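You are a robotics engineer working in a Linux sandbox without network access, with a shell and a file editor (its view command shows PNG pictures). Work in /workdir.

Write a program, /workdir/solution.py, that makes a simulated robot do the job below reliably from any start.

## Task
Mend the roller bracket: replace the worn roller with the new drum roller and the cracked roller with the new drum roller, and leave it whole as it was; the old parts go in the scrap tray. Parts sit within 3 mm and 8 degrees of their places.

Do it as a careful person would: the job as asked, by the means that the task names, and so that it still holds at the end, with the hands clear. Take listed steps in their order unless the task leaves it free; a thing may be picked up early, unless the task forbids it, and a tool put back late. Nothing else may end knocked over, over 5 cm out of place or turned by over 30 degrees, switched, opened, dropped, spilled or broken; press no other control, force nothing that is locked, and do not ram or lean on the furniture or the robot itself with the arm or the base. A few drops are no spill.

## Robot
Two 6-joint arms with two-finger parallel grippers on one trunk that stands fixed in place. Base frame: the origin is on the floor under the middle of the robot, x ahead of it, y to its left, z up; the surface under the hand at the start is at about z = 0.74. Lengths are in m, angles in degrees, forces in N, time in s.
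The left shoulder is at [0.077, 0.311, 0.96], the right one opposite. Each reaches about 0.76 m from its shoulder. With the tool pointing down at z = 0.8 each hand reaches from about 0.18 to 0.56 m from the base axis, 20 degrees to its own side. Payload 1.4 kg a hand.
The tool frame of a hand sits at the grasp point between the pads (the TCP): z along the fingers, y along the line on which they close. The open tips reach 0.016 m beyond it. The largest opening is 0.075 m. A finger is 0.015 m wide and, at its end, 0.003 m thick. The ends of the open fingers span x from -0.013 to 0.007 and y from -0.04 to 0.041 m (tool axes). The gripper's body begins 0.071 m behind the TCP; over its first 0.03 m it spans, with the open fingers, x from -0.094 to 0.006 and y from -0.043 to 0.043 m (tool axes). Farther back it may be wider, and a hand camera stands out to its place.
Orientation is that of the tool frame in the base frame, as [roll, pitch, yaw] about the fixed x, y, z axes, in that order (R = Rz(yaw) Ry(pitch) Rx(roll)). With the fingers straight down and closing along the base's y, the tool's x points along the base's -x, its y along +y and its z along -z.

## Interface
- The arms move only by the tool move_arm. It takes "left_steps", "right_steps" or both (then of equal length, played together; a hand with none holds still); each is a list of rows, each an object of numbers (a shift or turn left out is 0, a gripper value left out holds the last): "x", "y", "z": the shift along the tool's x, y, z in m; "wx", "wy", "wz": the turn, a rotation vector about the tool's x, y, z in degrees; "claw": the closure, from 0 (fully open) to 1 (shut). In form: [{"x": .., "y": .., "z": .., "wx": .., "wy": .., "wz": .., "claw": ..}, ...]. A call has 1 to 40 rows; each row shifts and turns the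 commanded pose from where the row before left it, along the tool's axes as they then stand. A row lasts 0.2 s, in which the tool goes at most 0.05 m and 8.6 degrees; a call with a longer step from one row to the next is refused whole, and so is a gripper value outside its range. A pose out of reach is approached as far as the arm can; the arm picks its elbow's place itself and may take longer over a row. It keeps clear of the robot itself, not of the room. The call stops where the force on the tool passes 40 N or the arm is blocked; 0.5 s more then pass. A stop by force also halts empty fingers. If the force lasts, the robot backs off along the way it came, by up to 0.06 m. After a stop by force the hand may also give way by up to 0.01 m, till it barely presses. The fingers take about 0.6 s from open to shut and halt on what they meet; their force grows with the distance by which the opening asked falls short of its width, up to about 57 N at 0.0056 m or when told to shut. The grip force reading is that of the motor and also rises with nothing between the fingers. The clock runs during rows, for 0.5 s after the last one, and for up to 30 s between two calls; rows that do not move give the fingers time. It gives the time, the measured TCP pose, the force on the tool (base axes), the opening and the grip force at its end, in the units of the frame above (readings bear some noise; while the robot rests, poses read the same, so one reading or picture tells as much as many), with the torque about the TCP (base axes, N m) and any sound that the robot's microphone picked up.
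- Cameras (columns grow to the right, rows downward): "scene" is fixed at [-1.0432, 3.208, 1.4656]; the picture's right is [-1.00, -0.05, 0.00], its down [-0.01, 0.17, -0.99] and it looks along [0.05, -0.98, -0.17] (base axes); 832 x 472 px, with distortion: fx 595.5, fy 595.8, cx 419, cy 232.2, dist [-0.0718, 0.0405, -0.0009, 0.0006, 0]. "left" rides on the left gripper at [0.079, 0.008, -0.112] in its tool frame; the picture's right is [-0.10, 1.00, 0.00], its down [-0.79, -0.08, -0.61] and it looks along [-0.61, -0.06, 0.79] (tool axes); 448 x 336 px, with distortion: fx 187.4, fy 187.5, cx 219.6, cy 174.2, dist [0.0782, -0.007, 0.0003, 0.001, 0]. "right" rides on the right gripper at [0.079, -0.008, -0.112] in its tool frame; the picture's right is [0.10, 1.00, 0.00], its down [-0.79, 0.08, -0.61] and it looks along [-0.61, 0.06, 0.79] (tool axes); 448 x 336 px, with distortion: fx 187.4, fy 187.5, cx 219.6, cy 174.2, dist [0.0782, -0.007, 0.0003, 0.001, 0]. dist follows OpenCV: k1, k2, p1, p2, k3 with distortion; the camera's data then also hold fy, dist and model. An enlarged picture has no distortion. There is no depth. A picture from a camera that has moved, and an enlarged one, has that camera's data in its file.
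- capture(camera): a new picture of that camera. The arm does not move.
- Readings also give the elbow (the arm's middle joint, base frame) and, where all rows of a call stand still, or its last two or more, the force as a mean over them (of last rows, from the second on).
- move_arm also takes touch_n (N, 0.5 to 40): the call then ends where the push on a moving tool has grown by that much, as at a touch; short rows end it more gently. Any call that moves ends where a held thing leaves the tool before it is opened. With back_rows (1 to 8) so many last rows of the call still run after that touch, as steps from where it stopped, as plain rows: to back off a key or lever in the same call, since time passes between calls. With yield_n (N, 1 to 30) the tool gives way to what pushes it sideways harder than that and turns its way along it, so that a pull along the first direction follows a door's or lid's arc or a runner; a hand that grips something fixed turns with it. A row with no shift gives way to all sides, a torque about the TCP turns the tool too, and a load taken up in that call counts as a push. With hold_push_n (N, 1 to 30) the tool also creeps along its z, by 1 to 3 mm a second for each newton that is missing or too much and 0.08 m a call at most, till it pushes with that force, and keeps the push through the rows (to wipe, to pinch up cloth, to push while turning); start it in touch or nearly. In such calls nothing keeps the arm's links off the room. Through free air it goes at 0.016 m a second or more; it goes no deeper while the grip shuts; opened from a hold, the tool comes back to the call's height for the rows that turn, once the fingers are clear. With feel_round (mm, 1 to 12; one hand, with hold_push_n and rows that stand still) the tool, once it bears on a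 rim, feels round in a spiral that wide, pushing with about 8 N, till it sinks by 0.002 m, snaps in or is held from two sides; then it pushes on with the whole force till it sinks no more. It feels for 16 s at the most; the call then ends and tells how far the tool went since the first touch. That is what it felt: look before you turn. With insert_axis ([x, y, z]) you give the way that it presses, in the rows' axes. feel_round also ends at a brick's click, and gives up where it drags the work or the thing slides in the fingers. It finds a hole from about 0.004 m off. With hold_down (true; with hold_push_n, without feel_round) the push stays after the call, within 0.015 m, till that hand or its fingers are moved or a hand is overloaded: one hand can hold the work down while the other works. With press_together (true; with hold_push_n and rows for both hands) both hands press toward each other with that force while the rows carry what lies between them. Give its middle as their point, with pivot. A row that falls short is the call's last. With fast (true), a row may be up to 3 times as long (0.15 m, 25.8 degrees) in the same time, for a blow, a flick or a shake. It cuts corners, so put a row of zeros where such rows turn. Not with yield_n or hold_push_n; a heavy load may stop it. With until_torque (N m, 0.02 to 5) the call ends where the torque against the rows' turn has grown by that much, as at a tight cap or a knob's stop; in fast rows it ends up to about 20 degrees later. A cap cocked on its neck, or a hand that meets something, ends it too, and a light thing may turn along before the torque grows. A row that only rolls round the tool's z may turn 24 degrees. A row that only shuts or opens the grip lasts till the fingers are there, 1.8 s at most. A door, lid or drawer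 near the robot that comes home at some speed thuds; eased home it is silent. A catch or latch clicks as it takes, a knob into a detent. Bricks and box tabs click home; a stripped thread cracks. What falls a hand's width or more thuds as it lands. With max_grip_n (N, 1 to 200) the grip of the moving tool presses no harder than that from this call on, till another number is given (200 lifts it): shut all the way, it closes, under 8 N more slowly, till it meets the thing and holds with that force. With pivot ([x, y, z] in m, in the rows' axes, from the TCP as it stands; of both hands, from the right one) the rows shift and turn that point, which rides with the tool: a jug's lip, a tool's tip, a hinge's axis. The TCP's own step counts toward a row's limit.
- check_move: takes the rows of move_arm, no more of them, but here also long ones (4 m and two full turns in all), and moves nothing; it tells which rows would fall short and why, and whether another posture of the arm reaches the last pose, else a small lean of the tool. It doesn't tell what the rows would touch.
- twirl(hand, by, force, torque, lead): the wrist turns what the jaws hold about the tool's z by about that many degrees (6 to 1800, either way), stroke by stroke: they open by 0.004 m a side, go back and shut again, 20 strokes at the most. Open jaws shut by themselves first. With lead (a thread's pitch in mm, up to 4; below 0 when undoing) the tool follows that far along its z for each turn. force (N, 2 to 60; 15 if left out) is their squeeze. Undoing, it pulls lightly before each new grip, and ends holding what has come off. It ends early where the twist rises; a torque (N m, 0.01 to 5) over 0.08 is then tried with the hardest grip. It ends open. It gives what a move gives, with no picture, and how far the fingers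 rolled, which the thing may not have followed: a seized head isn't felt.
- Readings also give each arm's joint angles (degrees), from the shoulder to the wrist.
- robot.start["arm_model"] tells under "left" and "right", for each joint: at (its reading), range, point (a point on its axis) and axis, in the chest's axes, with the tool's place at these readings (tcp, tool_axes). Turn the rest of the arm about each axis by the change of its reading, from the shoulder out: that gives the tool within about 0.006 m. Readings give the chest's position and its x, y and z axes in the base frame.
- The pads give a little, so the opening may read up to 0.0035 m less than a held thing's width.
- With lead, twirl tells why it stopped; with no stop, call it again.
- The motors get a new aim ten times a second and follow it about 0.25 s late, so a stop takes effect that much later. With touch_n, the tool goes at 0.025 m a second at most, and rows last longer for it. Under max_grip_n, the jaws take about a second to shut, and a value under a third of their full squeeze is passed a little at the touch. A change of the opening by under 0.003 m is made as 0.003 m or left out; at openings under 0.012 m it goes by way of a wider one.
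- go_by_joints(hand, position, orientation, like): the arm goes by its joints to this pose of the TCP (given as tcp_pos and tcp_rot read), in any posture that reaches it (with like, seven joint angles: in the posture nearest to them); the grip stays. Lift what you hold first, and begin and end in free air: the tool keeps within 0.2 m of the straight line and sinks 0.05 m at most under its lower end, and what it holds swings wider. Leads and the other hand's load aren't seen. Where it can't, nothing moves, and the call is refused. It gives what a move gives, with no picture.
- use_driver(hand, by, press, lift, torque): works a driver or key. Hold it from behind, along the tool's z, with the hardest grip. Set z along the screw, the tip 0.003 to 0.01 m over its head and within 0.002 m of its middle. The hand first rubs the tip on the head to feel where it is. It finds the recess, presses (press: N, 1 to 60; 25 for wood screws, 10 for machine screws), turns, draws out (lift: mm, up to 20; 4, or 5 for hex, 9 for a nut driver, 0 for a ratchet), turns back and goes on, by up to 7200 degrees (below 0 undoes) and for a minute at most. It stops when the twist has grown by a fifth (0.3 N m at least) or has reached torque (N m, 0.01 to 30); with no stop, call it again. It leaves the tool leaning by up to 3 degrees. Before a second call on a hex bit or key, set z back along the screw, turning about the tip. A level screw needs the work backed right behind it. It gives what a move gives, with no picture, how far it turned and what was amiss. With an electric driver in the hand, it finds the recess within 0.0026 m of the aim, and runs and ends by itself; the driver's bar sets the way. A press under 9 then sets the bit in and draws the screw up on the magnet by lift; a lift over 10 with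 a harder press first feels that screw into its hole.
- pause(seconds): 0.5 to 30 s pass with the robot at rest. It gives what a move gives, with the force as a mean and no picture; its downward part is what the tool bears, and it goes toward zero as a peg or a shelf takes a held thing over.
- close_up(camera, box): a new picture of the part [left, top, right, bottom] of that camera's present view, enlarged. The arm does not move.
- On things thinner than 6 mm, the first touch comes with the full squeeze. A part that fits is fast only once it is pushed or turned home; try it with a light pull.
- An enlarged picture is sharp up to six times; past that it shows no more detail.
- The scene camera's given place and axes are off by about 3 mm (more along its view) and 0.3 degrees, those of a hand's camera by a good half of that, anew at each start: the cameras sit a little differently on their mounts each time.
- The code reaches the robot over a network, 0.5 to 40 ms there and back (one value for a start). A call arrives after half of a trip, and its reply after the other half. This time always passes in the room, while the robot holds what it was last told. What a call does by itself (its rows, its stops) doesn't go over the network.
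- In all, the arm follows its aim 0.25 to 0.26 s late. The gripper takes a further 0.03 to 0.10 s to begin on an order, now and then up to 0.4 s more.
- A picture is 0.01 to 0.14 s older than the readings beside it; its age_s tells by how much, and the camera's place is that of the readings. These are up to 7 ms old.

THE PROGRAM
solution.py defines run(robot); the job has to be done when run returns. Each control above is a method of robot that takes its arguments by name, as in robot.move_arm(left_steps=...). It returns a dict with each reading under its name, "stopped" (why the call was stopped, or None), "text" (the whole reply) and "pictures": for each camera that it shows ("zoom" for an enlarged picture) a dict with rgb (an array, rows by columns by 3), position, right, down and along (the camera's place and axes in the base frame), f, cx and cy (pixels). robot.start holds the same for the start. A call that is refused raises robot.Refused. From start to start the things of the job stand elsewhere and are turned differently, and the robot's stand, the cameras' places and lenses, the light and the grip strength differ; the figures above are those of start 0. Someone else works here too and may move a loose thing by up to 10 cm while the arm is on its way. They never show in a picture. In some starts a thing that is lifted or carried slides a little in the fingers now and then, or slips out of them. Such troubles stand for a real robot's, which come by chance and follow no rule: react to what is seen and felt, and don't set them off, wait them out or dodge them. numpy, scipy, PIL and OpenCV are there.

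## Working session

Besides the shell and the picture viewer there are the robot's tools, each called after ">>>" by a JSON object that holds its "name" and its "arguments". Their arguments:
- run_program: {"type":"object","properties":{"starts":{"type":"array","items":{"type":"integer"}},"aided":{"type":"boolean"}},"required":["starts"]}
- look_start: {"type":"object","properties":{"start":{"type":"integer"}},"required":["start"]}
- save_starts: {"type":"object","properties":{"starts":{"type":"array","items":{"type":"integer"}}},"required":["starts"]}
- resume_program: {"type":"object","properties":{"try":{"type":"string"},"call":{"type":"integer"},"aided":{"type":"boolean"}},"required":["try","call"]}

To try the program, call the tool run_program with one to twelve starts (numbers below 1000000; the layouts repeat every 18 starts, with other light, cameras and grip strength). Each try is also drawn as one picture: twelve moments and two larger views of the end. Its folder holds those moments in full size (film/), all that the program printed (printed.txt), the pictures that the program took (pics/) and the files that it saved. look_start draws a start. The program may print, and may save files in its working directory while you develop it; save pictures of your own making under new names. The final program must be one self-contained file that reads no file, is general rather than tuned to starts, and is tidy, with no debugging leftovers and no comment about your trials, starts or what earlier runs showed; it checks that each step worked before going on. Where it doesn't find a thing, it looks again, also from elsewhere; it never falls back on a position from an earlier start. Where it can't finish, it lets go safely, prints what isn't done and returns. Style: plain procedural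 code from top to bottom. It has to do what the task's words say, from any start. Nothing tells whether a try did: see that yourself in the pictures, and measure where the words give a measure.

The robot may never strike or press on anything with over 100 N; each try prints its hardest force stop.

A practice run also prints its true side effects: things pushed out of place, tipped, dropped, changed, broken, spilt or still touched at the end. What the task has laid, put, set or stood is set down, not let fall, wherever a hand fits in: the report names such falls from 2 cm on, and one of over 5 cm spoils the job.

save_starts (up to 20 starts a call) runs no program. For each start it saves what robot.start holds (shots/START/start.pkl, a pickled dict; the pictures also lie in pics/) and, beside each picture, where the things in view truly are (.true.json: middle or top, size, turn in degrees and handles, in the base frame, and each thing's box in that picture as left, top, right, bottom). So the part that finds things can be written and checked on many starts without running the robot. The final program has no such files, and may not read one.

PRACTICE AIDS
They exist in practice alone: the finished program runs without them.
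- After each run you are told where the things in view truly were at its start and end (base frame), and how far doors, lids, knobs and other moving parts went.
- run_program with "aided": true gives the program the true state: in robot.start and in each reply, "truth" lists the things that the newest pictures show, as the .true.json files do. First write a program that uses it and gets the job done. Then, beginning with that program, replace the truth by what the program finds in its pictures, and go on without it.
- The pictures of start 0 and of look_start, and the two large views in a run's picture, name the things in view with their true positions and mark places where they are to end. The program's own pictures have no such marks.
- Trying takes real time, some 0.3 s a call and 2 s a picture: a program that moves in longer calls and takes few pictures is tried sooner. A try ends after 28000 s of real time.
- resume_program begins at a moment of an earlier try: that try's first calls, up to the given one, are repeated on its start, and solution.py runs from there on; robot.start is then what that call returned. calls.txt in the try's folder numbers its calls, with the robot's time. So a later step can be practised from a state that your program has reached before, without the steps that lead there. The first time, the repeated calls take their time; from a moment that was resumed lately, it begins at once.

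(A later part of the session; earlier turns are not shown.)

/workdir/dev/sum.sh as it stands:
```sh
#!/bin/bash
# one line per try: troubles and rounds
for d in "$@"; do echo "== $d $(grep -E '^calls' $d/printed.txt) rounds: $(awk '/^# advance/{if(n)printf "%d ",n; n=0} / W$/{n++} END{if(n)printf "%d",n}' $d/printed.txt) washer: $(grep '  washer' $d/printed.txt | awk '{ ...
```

>>> {"name": "run_program", "arguments": {"starts": [40,41,42,43], "aided": true}}

```text
start 40: the program ran to its end; ended at 921 s after 620 calls; force stops 0; side effects: none; picture: runs/025_start40/film.png
truly, at the start (base frame, m): roller bracket middle [0.474, 0.112, 0.777], turned -39.0 degrees; drum roller middle [0.558, 0.358, 0.761], turned -86.0 degrees; brass spacer middle [0.387, 0.203, 0.798], turned -39.0 degrees; idler pulley middle [0.464, 0.1, 0.778], turned -39.0 degrees; brass spacer middle [0.464, 0.1, 0.798], turned -39.0 degrees; drum roller middle [0.652, 0.364, 0.761], turned -86.0 degrees; brass spacer middle [0.58, 0.044, 0.798], turned -39.0 degrees; roller clip middle [0.389, 0.205, 0.807], turned -39.0 degrees; roller clip middle [0.466, 0.103, 0.807], turned -39.0 degrees; roller clip middle [0.582, 0.046, 0.807], turned -39.0 degrees; worn roller middle [0.387, 0.203, 0.778], turned -39.0 degrees; cracked roller middle [0.58, 0.044, 0.778], turned -39.0 degrees; scrap top [0.592, -0.25, 0.744], turned -94.0 degrees; scrap tray middle [0.592, -0.25, 0.755], turned -94.0 degrees; cone tray middle [0.485, -0.165, 0.581], turned -90.0 degrees; spares tray middle [0.605, 0.361, 0.746], turned -86.0 degrees
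truly, at the end (base frame, m): roller bracket middle [0.473, 0.111, 0.777], turned -39.0 degrees; drum roller middle [0.385, 0.201, 0.778], turned -86.0 degrees; idler pulley middle [0.464, 0.099, 0.778], turned -36.0 degrees; drum roller middle [0.58, 0.043, 0.778], turned -96.0 degrees; brass spacer middle [0.58, 0.043, 0.798], turned -50.0 degrees; roller clip middle [0.582, 0.046, 0.807], turned -41.0 degrees; worn roller middle [0.617, -0.256, 0.761], turned -87.0 degrees; cracked roller middle [0.525, -0.247, 0.761], turned -67.0 degrees; scrap top [0.592, -0.25, 0.744], turned -94.0 degrees; teal towel middle [0.593, -0.463, 0.76], its own corners [[0.514, -0.48, 0.743], [0.618, -0.387, 0.744], [0.729, -0.487, 0.743], [0.53, -0.562, 0.745]], 31% lying open; spares tray middle [0.605, 0.361, 0.746], turned -86.0 degrees
R=[-6.  -3.8 -1.1] w=25.3
    !! 617 right ['stops so far: 4'] None
  617 r jaws 46 -> 46.4 moved=[0.8 0.7 1.5] z=66.1
    !! 618 right ['stops so far: 4'] None
  618 r glide [582.2  38.7 839.3] e=[ 1.1  0.2 -0.8] r=0.0 F=[ 0.  -0.5 -3.9]
    v619 bracket 0.68/365 d=[0.7 0.6 1. ] r=[-0.  -0.3 -0.1]
    v619 onshaft 0.74 d=[-0.9 -0.2  0.6] r=[ 0.5 -0.2 -0.8]
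    !! 620 right ['stops so far: 4'] None
  620 r glide [ 280. -470.  970.] e=[ 1.5 -1.1  3.1] r=0.9 F=[-3.1  3.8 -2.8]
                                                                                                   
                                                                                                   
                                                                                                   
                                                                                                   
                                                                                                   
                                                                                                   
                                                                                                   
                                                                                                   
                                                                                                   
                                                                                                   
                                                                                                   
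                                                                                                   
                                                                                                   
                                                                                                   
                                                                                                   
                                                                                                   
                                                                                                   
                                                                                                   
                                                                                                   
                                                                                                   
calls 620 real 1931

start 41: the program ran to its end; ended at 671 s after 475 calls; force stops 0; side effects: none; picture: runs/025_start41/film.png
truly, at the start (base frame, m): roller bracket middle [0.393, 0.041, 0.777], turned -124.0 degrees; drum roller middle [0.453, 0.307, 0.761], turned -92.0 degrees; brass spacer middle [0.476, 0.135, 0.798], turned -124.0 degrees; idler pulley middle [0.381, 0.049, 0.778], turned -124.0 degrees; brass spacer middle [0.381, 0.049, 0.798], turned -124.0 degrees; drum roller middle [0.547, 0.304, 0.761], turned -92.0 degrees; brass spacer middle [0.335, -0.071, 0.798], turned -124.0 degrees; roller clip middle [0.479, 0.134, 0.807], turned -124.0 degrees; roller clip middle [0.383, 0.047, 0.807], turned -124.0 degrees; roller clip middle [0.337, -0.073, 0.807], turned -124.0 degrees; worn roller middle [0.476, 0.135, 0.778], turned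 -124.0 degrees; cracked roller middle [0.335, -0.071, 0.778], turned -124.0 degrees; scrap top [0.525, -0.286, 0.744], turned -86.0 degrees; scrap tray middle [0.525, -0.286, 0.755], turned -86.0 degrees; spares tray middle [0.5, 0.305, 0.746], turned -92.0 degrees
truly, at the end (base frame, m): roller bracket middle [0.392, 0.04, 0.777], turned -125.0 degrees; drum roller middle [0.476, 0.135, 0.778], turned -110.0 degrees; idler pulley middle [0.38, 0.049, 0.778], turned -125.0 degrees; brass spacer middle [0.379, 0.049, 0.798], turned -126.0 degrees; thrust washer middle [0.333, -0.07, 0.759], turned -127.0 degrees; drum roller middle [0.333, -0.07, 0.778], turned -141.0 degrees; brass spacer middle [0.334, -0.071, 0.798], turned -128.0 degrees; roller clip middle [0.382, 0.047, 0.807], turned -125.0 degrees; roller clip middle [0.336, -0.073, 0.807], turned -125.0 degrees; worn roller middle [0.537, -0.293, 0.761], turned 169.0 degrees; cracked roller middle [0.466, -0.291, 0.761], turned -128.0 degrees; scrap top [0.525, -0.286, 0.744], turned -86.0 degrees; teal towel middle [0.493, -0.513, 0.76], its own corners [[0.414, -0.53, 0.743], [0.518, -0.437, 0.744], [0.629, -0.537, 0.743], [0.43, -0.612, 0.745]], 31% lying open; spares tray middle [0.501, 0.306, 0.746], turned -92.0 degrees; scrap tray middle [0.525, -0.286, 0.755], turned -86.0 degrees
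26 d=[-3.6 -2.5 -4.3] L=[-3.3 -3.4 -2.8] R=[-0.5  0.7 20.7] w=25.6
  471 r bear 0 d=[ 0.4 -1.  -1.2] L=[-2.7 -3.2 -3.1] R=[-0.5  0.5  1.1] w=25.6
  472 r jaws 46 -> 45.8 moved=[ 0.5 -0.2  0.2] z=62.4
  473 r glide [336.8 -68.4 835. ] e=[-0.8 -0.1 -0.4] r=0.3 F=[-0.7 -0.6 -3.2]
    v474 bracket 0.68/458 d=[ 0.7 -1.1  1.1] r=[ 0.1  0.1 -0.2]
    v474 onshaft 0.76 d=[-0.6 -1.   1.2] r=[ 0.1 -0.1 -0.8]
  475 r glide [ 280. -470.  970.] e=[-0.9 -2.8  0.7] r=0.4 F=[-3.7  3.  -3.9]
                                                                                                   
                                                                                                   
                                                                                                   
                                                                                                   
                                                                                                   
                                                                                                   
                                                                                                   
                                                                                                   
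                                                                                                   
                                                                                                   
                                                                                                   
                                                                                                   
                                                                                                   
                                                                                                   
                                                                                                   
                                                                                                   
                                                                                                   
                                                                                                   
                                                                                                   
                                                                                                   
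calls 475 real 1296

start 42: the program ran to its end; ended at 628 s after 461 calls; force stops 0; side effects: none; picture: runs/025_start42/film.png
truly, at the start (base frame, m): roller bracket middle [0.469, 0.038, 0.777], turned -94.0 degrees; drum roller middle [0.453, 0.311, 0.761], turned -93.0 degrees; brass spacer middle [0.492, 0.162, 0.798], turned -94.0 degrees; idler pulley middle [0.453, 0.039, 0.778], turned -94.0 degrees; brass spacer middle [0.453, 0.039, 0.798], turned -94.0 degrees; drum roller middle [0.546, 0.307, 0.761], turned -93.0 degrees; brass spacer middle [0.474, -0.088, 0.798], turned -94.0 degrees; roller clip middle [0.495, 0.161, 0.807], turned -94.0 degrees; roller clip middle [0.456, 0.039, 0.807], turned -94.0 degrees; roller clip middle [0.478, -0.088, 0.807], turned -94.0 degrees; worn roller middle [0.492, 0.162, 0.778], turned -94.0 degrees; cracked roller middle [0.474, -0.088, 0.778], turned -94.0 degrees; scrap top [0.491, -0.241, 0.744], turned -82.0 degrees; scrap tray middle [0.491, -0.241, 0.755], turned -82.0 degrees; spares tray middle [0.5, 0.309, 0.746], turned -93.0 degrees
truly, at the end (base frame, m): roller bracket middle [0.469, 0.038, 0.777], turned -94.0 degrees; drum roller middle [0.492, 0.161, 0.778], turned -118.0 degrees; idler pulley middle [0.453, 0.039, 0.778], turned -95.0 degrees; brass spacer middle [0.453, 0.039, 0.798], turned -94.0 degrees; thrust washer middle [0.474, -0.088, 0.759], turned -94.0 degrees; drum roller middle [0.474, -0.088, 0.778], turned -138.0 degrees; brass spacer middle [0.475, -0.088, 0.798], turned -93.0 degrees; roller clip middle [0.457, 0.039, 0.807], turned -94.0 degrees; roller clip middle [0.478, -0.088, 0.807], turned -94.0 degrees; worn roller middle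 [0.517, -0.239, 0.761], turned -118.0 degrees; cracked roller middle [0.34, -0.264, 0.757], turned -119.0 degrees; scrap top [0.491, -0.241, 0.744], turned -82.0 degrees; teal towel middle [0.493, -0.513, 0.76], its own corners [[0.414, -0.53, 0.743], [0.518, -0.437, 0.744], [0.629, -0.537, 0.743], [0.43, -0.612, 0.745]], 31% lying open; spares tray middle [0.5, 0.309, 0.746], turned -93.0 degrees; scrap tray middle [0.491, -0.241, 0.755], turned -82.0 degrees
bear -30 d=[-6.5 -3.1 -9.3] L=[-3.4 -4.5 -3.6] R=[ 0.3  0.1 24.3] w=25.6
  457 r bear 0 d=[ 0.5 -1.4 -1. ] L=[-3.4 -4.5 -3.2] R=[0.1 0.3 1.5] w=25.6
  458 r jaws 46 -> 45.8 moved=[-0.1  0.2 -0.1] z=62.6
  459 r glide [470.3 -83.6 835.1] e=[-1.1  0.4 -1.6] r=0.3 F=[-0.1  0.4 -3.9]
    v460 bracket 0.71/504 d=[ 0.2 -0.4  1. ] r=[ 0.  -0.2 -0. ]
    v460 onshaft 0.79 d=[-0.5  0.   0.4] r=[0.  0.4 0.9]
  461 r glide [ 280. -470.  970.] e=[ 0.6 -1.3  0.3] r=0.1 F=[-3.5  4.2 -3.9]
                                                                                                   
                                                                                                   
                                                                                                   
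                                                                                                   
                                                                                                   
                                                                                                   
                                                                                                   
                                                                                                   
                                                                                                   
                                                                                                   
                                                                                                   
                                                                                                   
                                                                                                   
                                                                                                   
                                                                                                   
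                                                                                                   
                                                                                                   
                                                                                                   
                                                                                                   
                                                                                                   
calls 461 real 1259

start 43: the program ran to its end; ended at 265 s after 153 calls; force stops 0; side effects: none; picture: runs/025_start43/film.png
truly, at the start (base frame, m): roller bracket middle [0.511, 0.029, 0.777], turned -92.0 degrees; drum roller middle [0.448, 0.305, 0.761], turned -90.0 degrees; brass spacer middle [0.53, 0.153, 0.798], turned -92.0 degrees; idler pulley middle [0.495, 0.029, 0.778], turned -92.0 degrees; brass spacer middle [0.495, 0.029, 0.798], turned -92.0 degrees; drum roller middle [0.542, 0.305, 0.761], turned -90.0 degrees; brass spacer middle [0.521, -0.097, 0.798], turned -92.0 degrees; roller clip middle [0.533, 0.153, 0.807], turned -92.0 degrees; roller clip middle [0.499, 0.029, 0.807], turned -92.0 degrees; roller clip middle [0.524, -0.097, 0.807], turned -92.0 degrees; worn roller middle [0.53, 0.153, 0.778], turned -92.0 degrees; cracked roller middle [0.521, -0.097, 0.778], turned -92.0 degrees; scrap top [0.498, -0.263, 0.744], turned -92.0 degrees; scrap tray middle [0.498, -0.263, 0.755], turned -92.0 degrees; spares tray middle [0.495, 0.305, 0.746], turned -90.0 degrees; cone tray middle [0.385, -0.215, 0.581], turned -90.0 degrees
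truly, at the end (base frame, m): roller bracket middle [0.511, 0.03, 0.777], turned -93.0 degrees; drum roller middle [0.448, 0.305, 0.761], turned -90.0 degrees; brass spacer middle [0.531, 0.154, 0.798], turned -93.0 degrees; thrust washer middle [0.546, 0.121, 0.746], turned 86.0 degrees; idler pulley middle [0.488, 0.089, 0.769], turned 128.0 degrees; brass spacer middle [0.558, -0.01, 0.757], turned 116.0 degrees; drum roller middle [0.542, 0.305, 0.761], turned -90.0 degrees; brass spacer middle [0.519, -0.096, 0.798], turned -93.0 degrees; roller clip middle [0.535, 0.153, 0.807], turned -93.0 degrees; roller clip middle [0.533, -0.056, 0.749], turned 65.0 degrees; roller clip middle [0.522, -0.096, 0.807], turned -93.0 degrees; worn roller middle [0.531, 0.154, 0.778], turned -93.0 degrees; cracked roller middle [0.519, -0.096, 0.778], turned -93.0 degrees; scrap top [0.498, -0.263, 0.744], turned -92.0 degrees; teal towel middle [0.493, -0.513, 0.76], its own corners [[0.414, -0.53, 0.743], [0.518, -0.437, 0.744], [0.629, -0.537, 0.743], [0.43, -0.612, 0.745]], 31% lying open; spares tray middle [0.495, 0.305, 0.746], turned -90.0 degrees
 F=[0.7 0.2 2.1]
    v151 bracket 0.40/484 d=[-0.9  1.5  1.2] r=[-0.9  0.8 -0.6]
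Trying again: the idler pulley is not where it was.
Not done: replacing the worn roller and the cracked roller, because the clip could not be brought to its place.
    !! 152 left ['stops so far: 1'] None
  152 l glide [280. 470. 970.] e=[-0.3  1.1 -1.5] r=0.8 F=[-1.3 -2.5 -2.4]
    !! 153 right ['stops so far: 1'] None
  153 r glide [ 280. -470.  970.] e=[-0.6 -0.7 -0.8] r=0.1 F=[-4.3  2.9 -3.8]
                                                                                                   
                                                                                                   
                                                                                                   
                                                                                                   
                                                                                                   
                                                                                                   
                                                                                                   
                                                                                                   
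                                                                                                   
                                                                                                   
                                                                                                   
                                                                                                   
                                                                                                   
                                                                                                   
                                                                                                   
                                                                                                   
                                                                                                   
                                                                                                   
                                                                                                   
                                                                                                   
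calls 153 real 454
```

```bash
cd /workdir/runs; ../dev/sum.sh 025_*
```

```text
== 025_start40 calls 620 real 1931 rounds: 1 1 1 2 1 3 washer: F T F T  relay: 0
Trying again: the right arm was stopped (stopped in row 3 (right hand): the arm was blocked; the commanded pose is now the measured one).
# recover clip call 264 real 813 cpu 30
Trying again: the right arm was stopped (stopped in row 3 (right hand): the arm was blocked; the commanded pose is now the measured one).
# recover clip call 301 real 991 cpu 34
Trying again: the right arm was stopped (stopped in row 3 (right hand): the arm was blocked; the commanded pose is now the measured one).
# recover clip call 339 real 1181 cpu 38
Trying again: the right arm was stopped (stopped in row 3 (right hand): the arm was blocked; the commanded pose is now the measured one).
# recover clip call 378 real 1355 cpu 43
== 025_start41 calls 475 real 1296 rounds: 1 1 1 2 1 1 washer: F F T F F T  relay: 0
Trying again: the clip is not in the fingers as it should be.
# recover clip call 279 real 894 cpu 30
== 025_start42 calls 461 real 1259 rounds: 2 1 2 1 1 1 washer: T F T  relay: 0
== 025_start43 calls 153 real 454 rounds:  washer:  relay: 0
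Trying again: the left arm was stopped (stopped in row 3 (left hand): the arm was blocked; the commanded pose is now the measured one).
# recover clip call 60 real 319 cpu 15
Trying again: the idler pulley is not where it was.
# recover clip call 71 real 336 cpu 18
Trying again: the idler pulley is not where it was.
# recover clip call 84 real 353 cpu 22
Trying again: the idler pulley is not where it was.
# recover clip call 96 real 370 cpu 25
```

```bash
cd /workdir/runs/025_start43; grep -v 'stops so far' printed.txt | awk '/^# advance clip aside call 22/{c++} c>=1 && n++<50' | cut -c1-150
```

```text
# advance clip aside call 22 real 44 cpu 13
  route left  lean 20
  23 r jaws 68 -> 68.1 moved=[0.  0.5 0.2]
  24 r glide [496.1  26.4 849. ] e=[-2.3  1.7 -0.4] r=0.5 F=[-7.1 -7.  -1. ]
    v25 bracket 0.75/573 d=[-1.9  6.   4.9] r=[ 0.6 -0.2  1.2]
  26 r glide [493.7  30.8 822. ] e=[ 0.4 -0.4  0.3] r=0.3 F=[0.7 0.2 2.6]
    v27 bracket 0.73/492 d=[-0.3  0.7 -0.1] r=[ 0.  -0.   0.1]
  28 r glide [493.4  31.5 774.5] e=[-0.  -1.  -1.4] r=0.3 F=[ 1.3 -0.7  2.1]
    v29 bracket 0.64/417 d=[-0.6  0.1 -0.1] r=[-0.1 -0.2  0.1]
  31 r settle 2 [ 0.6 -1.2 -1.9] -> [ 0.4 -0.3 -0.3] r=[0.2 0.5 0. ] True
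  32 r jaws 0 -> 48.6 moved=[ 1.3 -1.1 -0.2]
  33 r bear -32 d=[-10.2  -4.7 -16.7] L=[-3.4 -3.  -2.8] R=[ 1.7  1.1 26.5] w=48.6
  34 l jaws 46 -> 46.0 moved=[-0.2  0.1  0.4]
  35 l glide [522.3 157.3 849. ] e=[-2.8 -0.1 -1.2] r=0.4 F=[-8.6  2.1 -1.3]
    v36 bracket 0.70/475 d=[ -0.7 -10.8   3.8] r=[-0.8 -0.8 -2.3]
  37 l glide [524.9 147.7 822. ] e=[ 2.3 -0.9  2.8] r=0.3 F=[0.6 1.4 2.7]
    v38 bracket 0.71/515 d=[ 0.1 -0.9  0.2] r=[-0.2  0.1  0. ]
  39 l settle 1 [ 2.1 -0.3  3. ] -> [1.6 1.1 3.2] r=[ 0.1 -0.2  0.3] True
  40 l glide [525.1 147.1 804.5] e=[1.7 0.1 2.2] r=0.5 F=[ 0.4 -0.1  2. ]
    v41 bracket 0.66/520 d=[-0.4 -0.   0.1] r=[-0.   0.  -0.1]
  45 l settle 4 [2.1 0.1 1.7] -> [0.8 0.3 0.7] r=[-0.  -0.4  0.1] True
  46 l jaws 0 -> 25.5 moved=[0.6 0.2 1.3]
  47 l bear 8 d=[0.8 0.3 1.7] L=[ 0.3  0.1 -5. ] R=[-0.4 -0.6 28.7] w=25.5
  48 l bear 11 d=[1.2 0.9 2.5] L=[ 0.9  0.5 -7.3] R=[-0.8 -0.3 30.1] w=25.5
  49 l bear 14 d=[1.7 1.1 3.3] L=[ 3.4 -0.3 -8.5] R=[-0.5 -0.4 28.4] w=25.5
  50 l bear 17 d=[1.6 0.6 4.2] L=[  1.2   0.5 -10.5] R=[-0.3  0.2 28.4] w=25.5
  51 l bear 20 d=[2.  0.9 4.6] L=[ -1.7   1.4 -12.6] R=[-1.2 -0.5 28.9] w=25.5
  52 l bear 23 d=[2.9 1.9 5.5] L=[ -0.7   0.  -15.2] R=[-1.   0.  29.5] w=25.5
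  53 l bear 26 d=[3.2 2.3 6.2] L=[ -2.6   0.7 -17. ] R=[ 0.4 -0.6 27.6] w=25.5
  54 l bear 29 d=[3.5 2.3 7. ] L=[ -4.    0.3 -20.9] R=[-1.3  0.1 29.7] w=25.5
  55 l bear 32 d=[3.8 2.1 7.7] L=[ -2.4   0.2 -20.8] R=[-0.4  0.5 28. ] w=25.5
  57 r bear 0 d=[ 46.2  32.3 182.2] L=[ 0.8 -0.1 -2.2] R=[ 0.3  0.3 -0.6] w=48.6
  58 r jaws 68 -> 67.6 moved=[-36.7 -31.9 177.7]
  59 r glide [ 512.2   37.2 1218.9] e=[-151.1 -121.6  115.7] r=35.2 F=[-0.5  1.3 -4.3]
  60 r glide [ 280. -470.  970.] e=[ 3.7  0.6 -0.9] r=1.1 F=[-2.7  3.8 -4.5]
Trying again: the left arm was stopped (stopped in row 3 (left hand): the arm was blocked; the commanded pose is now the measured one).
# recover clip call 60 real 319 cpu 15
  61 l jaws 46 -> 46.3 moved=[ 0.8  0.8 -0.3]
  62 l glide [527.9 150.4 843.6] e=[ 0.9 -1.   3.9] r=0.5 F=[-0.2  0.9 -4.2]
  64 r jaws 68 -> 67.6 moved=[ 0.6  1.1 -0.1]
  66 l glide [478.5 165.  940. ] e=[ 0.3  1.5 -1. ] r=0.1 F=[-11.4   3.2  -5. ]
    v67 search_bracket 0.49/1128 d=[ 0.4 -2.5 -4.8] r=[0.5 0.3 0.1]
    v68 bracket 0.72/437 d=[2.2 0.4 1. ] r=[ 0.4 -0.8 -0. ]
    v68 onshaft 0.85 d=[-0.3  0.2  0.4] r=[0.2 0.  0.3]
# advance clip aside call 68 real 329 cpu 17
  route left  lean 20
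  69 r jaws 68 -> 67.6 moved=[-0.4 -0.3 -0.1]
  70 r glide [493.1  26.3 849. ] e=[-3.   0.2 -2. ] r=0.4 F=[-6.2 -5.   0. ]
    v71 bracket 0.45/588 d=[ 0.8  9.5 -1.3] r=[0.2 0.4 0.8]
Trying again: the idler pulley is not where it was.
```

View /workdir/runs/025_start43/film.png

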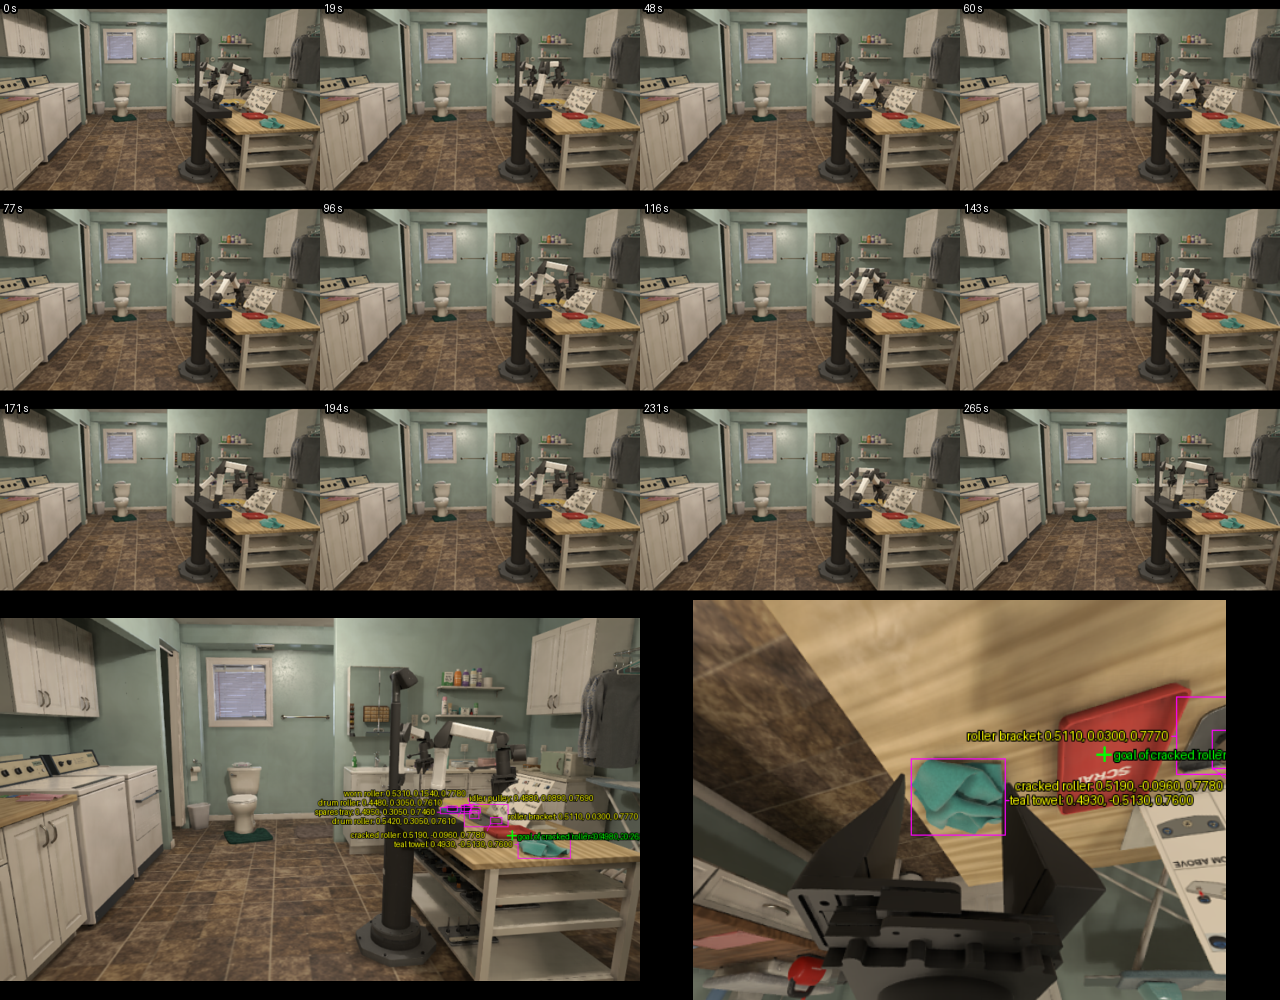

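```bash
cd /workdir; ls src dev; wc -l src/*.py; cat src/s1*.py src/s2*.py
```

```text
dev:
ba.py
ba1.pkl
base.py
ctl.py
debug.py
dr.py
e1.py
ed.py
fing.py
kin.py
layouts.pkl
lib.py
mk.sh
mont.py
pm.py
r14.py
sol_017.py
src_v1
src_v2
sum.sh
vis.py
x1.py
x2.py
x3.py
x4.py
x5.py
x6.py
x7.py
x8.py
x9.py
x_survey.py
xr.py

src:
s1_geometry.py
s2_arm.py
s3_vision.py
s4_models.py
s5_survey.py
s6_plan.py
s7_handle.py
s8_job.py
   86 src/s1_geometry.py
  207 src/s2_arm.py
  256 src/s3_vision.py
   86 src/s4_models.py
  211 src/s5_survey.py
  273 src/s6_plan.py
  389 src/s7_handle.py
  103 src/s8_job.py
 1611 total
"""Mend the roller bracket with two arms.

Each outer shaft carries a roller, a spacer and a push-fit clip.  Shaft by shaft the clip and the
spacer are taken off and laid on the table, the old roller goes to the scrap tray, a new roller
goes on, and the spacer and the clip go back.  Things are found by fitting edge models of them to
the pictures of the hand cameras, afresh before every grip and every fit.

Poses are 4 x 4 matrices in metres.  The sizes of the models are in millimetres.
"""
import cv2
import numpy as np
from numpy.linalg import inv, norm
from scipy.optimize import least_squares
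from scipy.spatial import ConvexHull
from scipy.spatial.transform import Rotation

MM = 0.001
TABLE = 0.74
UP = np.array([0.0, 0.0, 1.0])


class Trouble(Exception):
    """A step of the job that could not be done."""


# ------------------------------------------------------------------------------------ geometry

def unit(vector):
    return vector / (norm(vector) + 1e-12)


def frame(rotation=np.eye(3), place=(0, 0, 0)):
    pose = np.eye(4)
    pose[:3, :3] = rotation
    pose[:3, 3] = place
    return pose


def spin(vector):
    """The rotation matrix of a rotation vector in radians."""
    return cv2.Rodrigues(np.array(vector, float))[0]


def spin_vector(rotation):
    return cv2.Rodrigues(np.array(rotation, float))[0].ravel()


def upright(place=(0, 0, 0), yaw=0.0):
    return frame(spin(UP * np.radians(yaw)), place)


def bearing(yaw):
    """The level direction at this yaw."""
    return upright(yaw=yaw)[:3, 0]


def yaw_of(pose):
    return np.degrees(np.arctan2(pose[1, 0], pose[0, 0]))


def wrapped(angle, period=360):
    return (angle + period / 2) % period - period / 2


def raised(pose, height, axis=UP):
    return frame(place=np.asarray(axis) * height) @ pose


def apply(pose, points):
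    return np.asarray(points) @ pose[:3, :3].T + pose[:3, 3]


def gap(to, start):
    """The shift and the rotation vector, in base axes, that lead from start to the pose to."""
    return np.concatenate([to[:3, 3] - start[:3, 3], spin_vector(to[:3, :3] @ start[:3, :3].T)])


def advanced(pose, step):
    return frame(spin(step[3:]) @ pose[:3, :3], pose[:3, 3] + step[:3])


def turned_about(pose, vector, pivot):
    rotation = spin(vector)
    return frame(rotation, pivot - rotation @ pivot) @ pose


# ------------------------------------------------------------------------------------ the arms
# The joints are springs with friction.  Moves are planned joint by joint, with the lead that
# friction needs, and then sent as rows.  A hand's "tilt" and "shift" turn its readings into the
# pose that its camera shows it to have.

JOINTS = [0, 1, 3, 4, 5, 6]
STIFFNESS = np.array([80, 80, 80, 10, 10, 10])              # N m per radian
FRICTION = np.array([0.4, 1.0, 1.0, 1.25, 1.05, 0.78])      # degrees of lead before a joint moves
OPENING = 0.075
TIP = np.array([4, 0, 16]) * MM                             # between the lowest fingertip corners


def make_hand(robot, name):
    start = robot.start
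    model = start["arm_model"][name]
    chest = frame(np.array(start["chest axes"]).T, start["chest position"])
    axes = np.array(model["axis"])[JOINTS] @ chest[:3, :3].T
    tool = Rotation.from_matrix(np.array(model["tool_axes"]).T).as_matrix()
    hand = dict(robot=robot, name=name, side=1 if name == "left" else -1,
                at=np.array(model["at"])[JOINTS], range=np.array(model["range"])[JOINTS],
                axes=axes / norm(axes, axis=1)[:, None],
                points=apply(chest, np.array(model["point"])[JOINTS]),
                tool=chest @ frame(tool, model["tcp"]),
                sag=np.array([0, -0.25, -0.1, -0.1, 0, 0]),
                tilt=np.eye(3), shift=np.zeros(3), mount=np.zeros(3), held=None, heard="")
    read(hand, start)
    hand["aim"] = hand["pose"]
    hand["camera"] = dict(start["pictures"][name])
    hand["camera"]["in_tool"] = inv(hand["pose"]) @ camera_frame(hand["camera"])
    return hand


def forward(hand, joints):
    """The tool's pose and the Jacobian at these joint angles."""
    pose = np.eye(4)
    axes, points = [], []
    for axis, point, angle in zip(hand["axes"], hand["points"], np.radians(joints - hand["at"])):
        axes.append(pose[:3, :3] @ axis)
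        points.append(apply(pose, point))
        pose = pose @ turned_about(np.eye(4), axis * angle, point)
    pose = pose @ hand["tool"]
    return pose, np.vstack([np.cross(axes, pose[:3, 3] - points).T, np.transpose(axes)])


def inverse(hand, pose, joints):
    """Joint angles near the given ones that put the tool at pose, and whether they get there."""
    low, high = hand["range"].T
    for _ in range(25):
        now, jacobian = forward(hand, joints)
        error = gap(pose, now)
        if np.abs(error).max() < 3e-5:
            return joints, True
        step = np.degrees(np.linalg.solve(jacobian.T @ jacobian + 1e-5 * np.eye(6),
                                          jacobian.T @ error))
        joints = np.clip(joints + step * min(1, 20 / np.abs(step).max()), low, high)
    return joints, False


def ask(hand, control, /, **arguments):
    try:
        return getattr(hand["robot"], control)(**arguments)
    except hand["robot"].Refused as refusal:
        raise Trouble(f"{control} was refused ({refusal})") from refusal


def read(hand, reply):
    name = hand["name"]
    rotation = Rotation.from_euler("xyz", reply[name + "_tcp_rot"], degrees=True).as_matrix()
    hand["pose"] = frame(rotation, reply[name + "_tcp_pos"])
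    hand["joints"] = inverse(hand, hand["pose"], np.array(reply[name + "_joint angles"])[JOINTS])[0]
    hand["width"] = reply[name + "_gripper_width"]
    hand["heard"] += str(reply.get("heard", ""))
    hand["reply"] = reply


def where(hand):
    """Where the tool truly is."""
    return frame(hand["tilt"] @ hand["pose"][:3, :3], hand["pose"][:3, 3] + hand["shift"])


def as_read(hand, pose):
    """What the readings say when the tool truly is at pose."""
    return frame(hand["tilt"].T @ pose[:3, :3], pose[:3, 3] - hand["shift"])


def stance(tip, yaw, lean):
    """The tool pose with the fingertips at tip, pointing down and by lean towards yaw."""
    rotation = (spin(UP * np.radians(yaw)) @ spin([0, -np.radians(lean), 0])
                @ np.diag([-1.0, 1.0, -1.0]))
    return frame(rotation, np.asarray(tip) - rotation @ TIP)


def resting_pose(hand):
    return stance((0.28, hand["side"] * 0.47, 0.97), hand["side"] * 25, 10)


def friction(joints):
    return FRICTION + [0, 1.15 * np.sin(np.radians(max(joints[1], 0))), 0, 0, 0, 0]


def push_lead(hand, joints, force):
    """The lead in each joint with which the tool pushes with this force (N, base axes)."""
    return np.degrees(force @ hand["tilt"] @ forward(hand, joints)[1][:3] / STIFFNESS)


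def drive(hand, aims, rest=1, claw=None):
    """Send the arm through these joint aims."""
    rows = []
    for joints in aims:
        pose = forward(hand, np.clip(joints, hand["range"][:, 0] + 0.3, hand["range"][:, 1] - 0.3))[0]
        step = gap(pose, hand["aim"])
        count = int(max(norm(step[:3]) / 0.049, np.degrees(norm(step[3:])) / 8.5)) + 1
        for _ in range(count):
            own = step.reshape(2, 3) @ hand["aim"][:3, :3] / count
            rows.append(dict(zip(("x", "y", "z", "wx", "wy", "wz"),
                                 map(float, [*own[0], *np.degrees(own[1])]))))
            hand["aim"] = advanced(hand["aim"], step / count)
    rows += [{"x": 0.0} for _ in range(rest)]
    if claw is not None:
        rows[0]["claw"] = float(claw)
    for first in range(0, len(rows), 40):
        read(hand, ask(hand, "move_arm", **{hand["name"] + "_steps": rows[first:first + 40]}))
        if hand["reply"]["stopped"]:
            hand["aim"] = hand["pose"]
            raise Trouble(f"the {hand['name']} arm was stopped ({hand['reply']['stopped']})")


def reset_aim(hand):
    """Command the pose that the hand has in free air: a stop leaves both arms' commands unsure."""
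    name, pose, reply = hand["name"], hand["pose"], hand["reply"]
    read(hand, ask(hand, "go_by_joints", hand=name, position=list(reply[name + "_tcp_pos"]),
                   orientation=list(reply[name + "_tcp_rot"]), like=list(reply[name + "_joint angles"])))
    hand["aim"] = pose


def glide(hand, goals, step=0.025, turn=6.0, free=True, pushes=None):
    """Move in straight lines through the goals, on the way to each with its push, if there are
    any.  In free air the arm's sag is learnt on the way."""
    joints, start = hand["joints"], hand["pose"]
    travel = np.zeros(6)
    aims = []
    for goal, push in zip(goals, pushes or np.zeros((len(goals), 3))):
        way = gap(as_read(hand, goal), start)
        count = int(max(norm(way[:3]) / step, np.degrees(norm(way[3:])) / turn)) + 1
        for index in range(1, count + 1):
            reached = inverse(hand, advanced(start, way * index / count), joints)[0]
            change = reached - joints
            travel = np.where(change * travel > 0, travel + change, change)
            joints = reached
            aims.append(joints + hand["sag"] + push_lead(hand, joints, push)
                        + np.clip(travel / 0.15, -1, 1) * friction(joints))
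        start = advanced(start, way)
    drive(hand, aims)
    if free:
        short = joints - hand["joints"]
        if np.any(np.abs(short) > friction(joints) + 1):
            hand["aim"] = forward(hand, aims[-1] - short)[0]
        else:
            hand["sag"] += 0.25 * np.clip(short, -0.6, 0.6) * (np.abs(travel) > 0.8)


def settle(hand, goal, within, point=TIP, tries=8):
    """Nudge the joints till a point of the tool is within (sideways, in height) of its goal."""
    goal = as_read(hand, goal)
    weight = 1 / np.array([within[0], within[0], within[1], *np.radians([1.2, 1.2, 2.0])])
    extra = np.zeros(6)
    for _ in range(tries):
        joints = hand["joints"]
        error = np.concatenate([apply(goal, point) - apply(hand["pose"], point),
                                gap(goal, hand["pose"])[3:]]) * weight
        if max(norm(error[:2]), abs(error[2]), norm(error[3:])) < 1:
            return True
        jacobian = forward(hand, joints)[1]
        jacobian[:3] += np.cross(jacobian[3:].T, hand["pose"][:3, :3] @ point).T
        jacobian *= np.radians(1) * weight[:, None]
        reluctance = np.diag([12, 12, 12, 1, 1, 0.5])
        change = np.linalg.solve(jacobian.T @ jacobian + reluctance * 0.3, jacobian.T @ error)
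        size = np.abs(change)
        way = np.sign(change) * (size * norm(jacobian, axis=0) > 0.35)
        lead = friction(joints) + np.minimum(size, 1.8 * size - 0.3) + extra
        drive(hand, [joints + hand["sag"] + way * lead], rest=2)
        gain = (hand["joints"] - joints) * way
        extra += np.abs(way) * np.where(gain < 0.4 * size, 0.12, np.where(gain > 1.5 * size, -0.12, 0))
    return False


def bear(hand, joints, forces, rest=2):
    """From these joint angles push straight up (N; below 0 down) with each force in turn."""
    drive(hand, [joints + hand["sag"] + push_lead(hand, joints, UP * force) for force in forces], rest)


def jaws(hand, opening):
    """Let the arm go slack where it is and set the fingers."""
    drive(hand, [hand["joints"] + hand["sag"]], rest=5, claw=1 - min(opening / OPENING, 1))


def touch_down(hand, goal, deepest):
    """Lower the tool along the upright line through goal till it meets something."""
    glide(hand, [goal], 0.003, free=False)
    while where(hand)[2, 3] > goal[2, 3] - deepest:
        height = where(hand)[2, 3]
        glide(hand, [raised(goal, height - 0.006 - goal[2, 3])], 0.003, free=False)
        if height - where(hand)[2, 3] < 0.002:
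            return True
    return False
```

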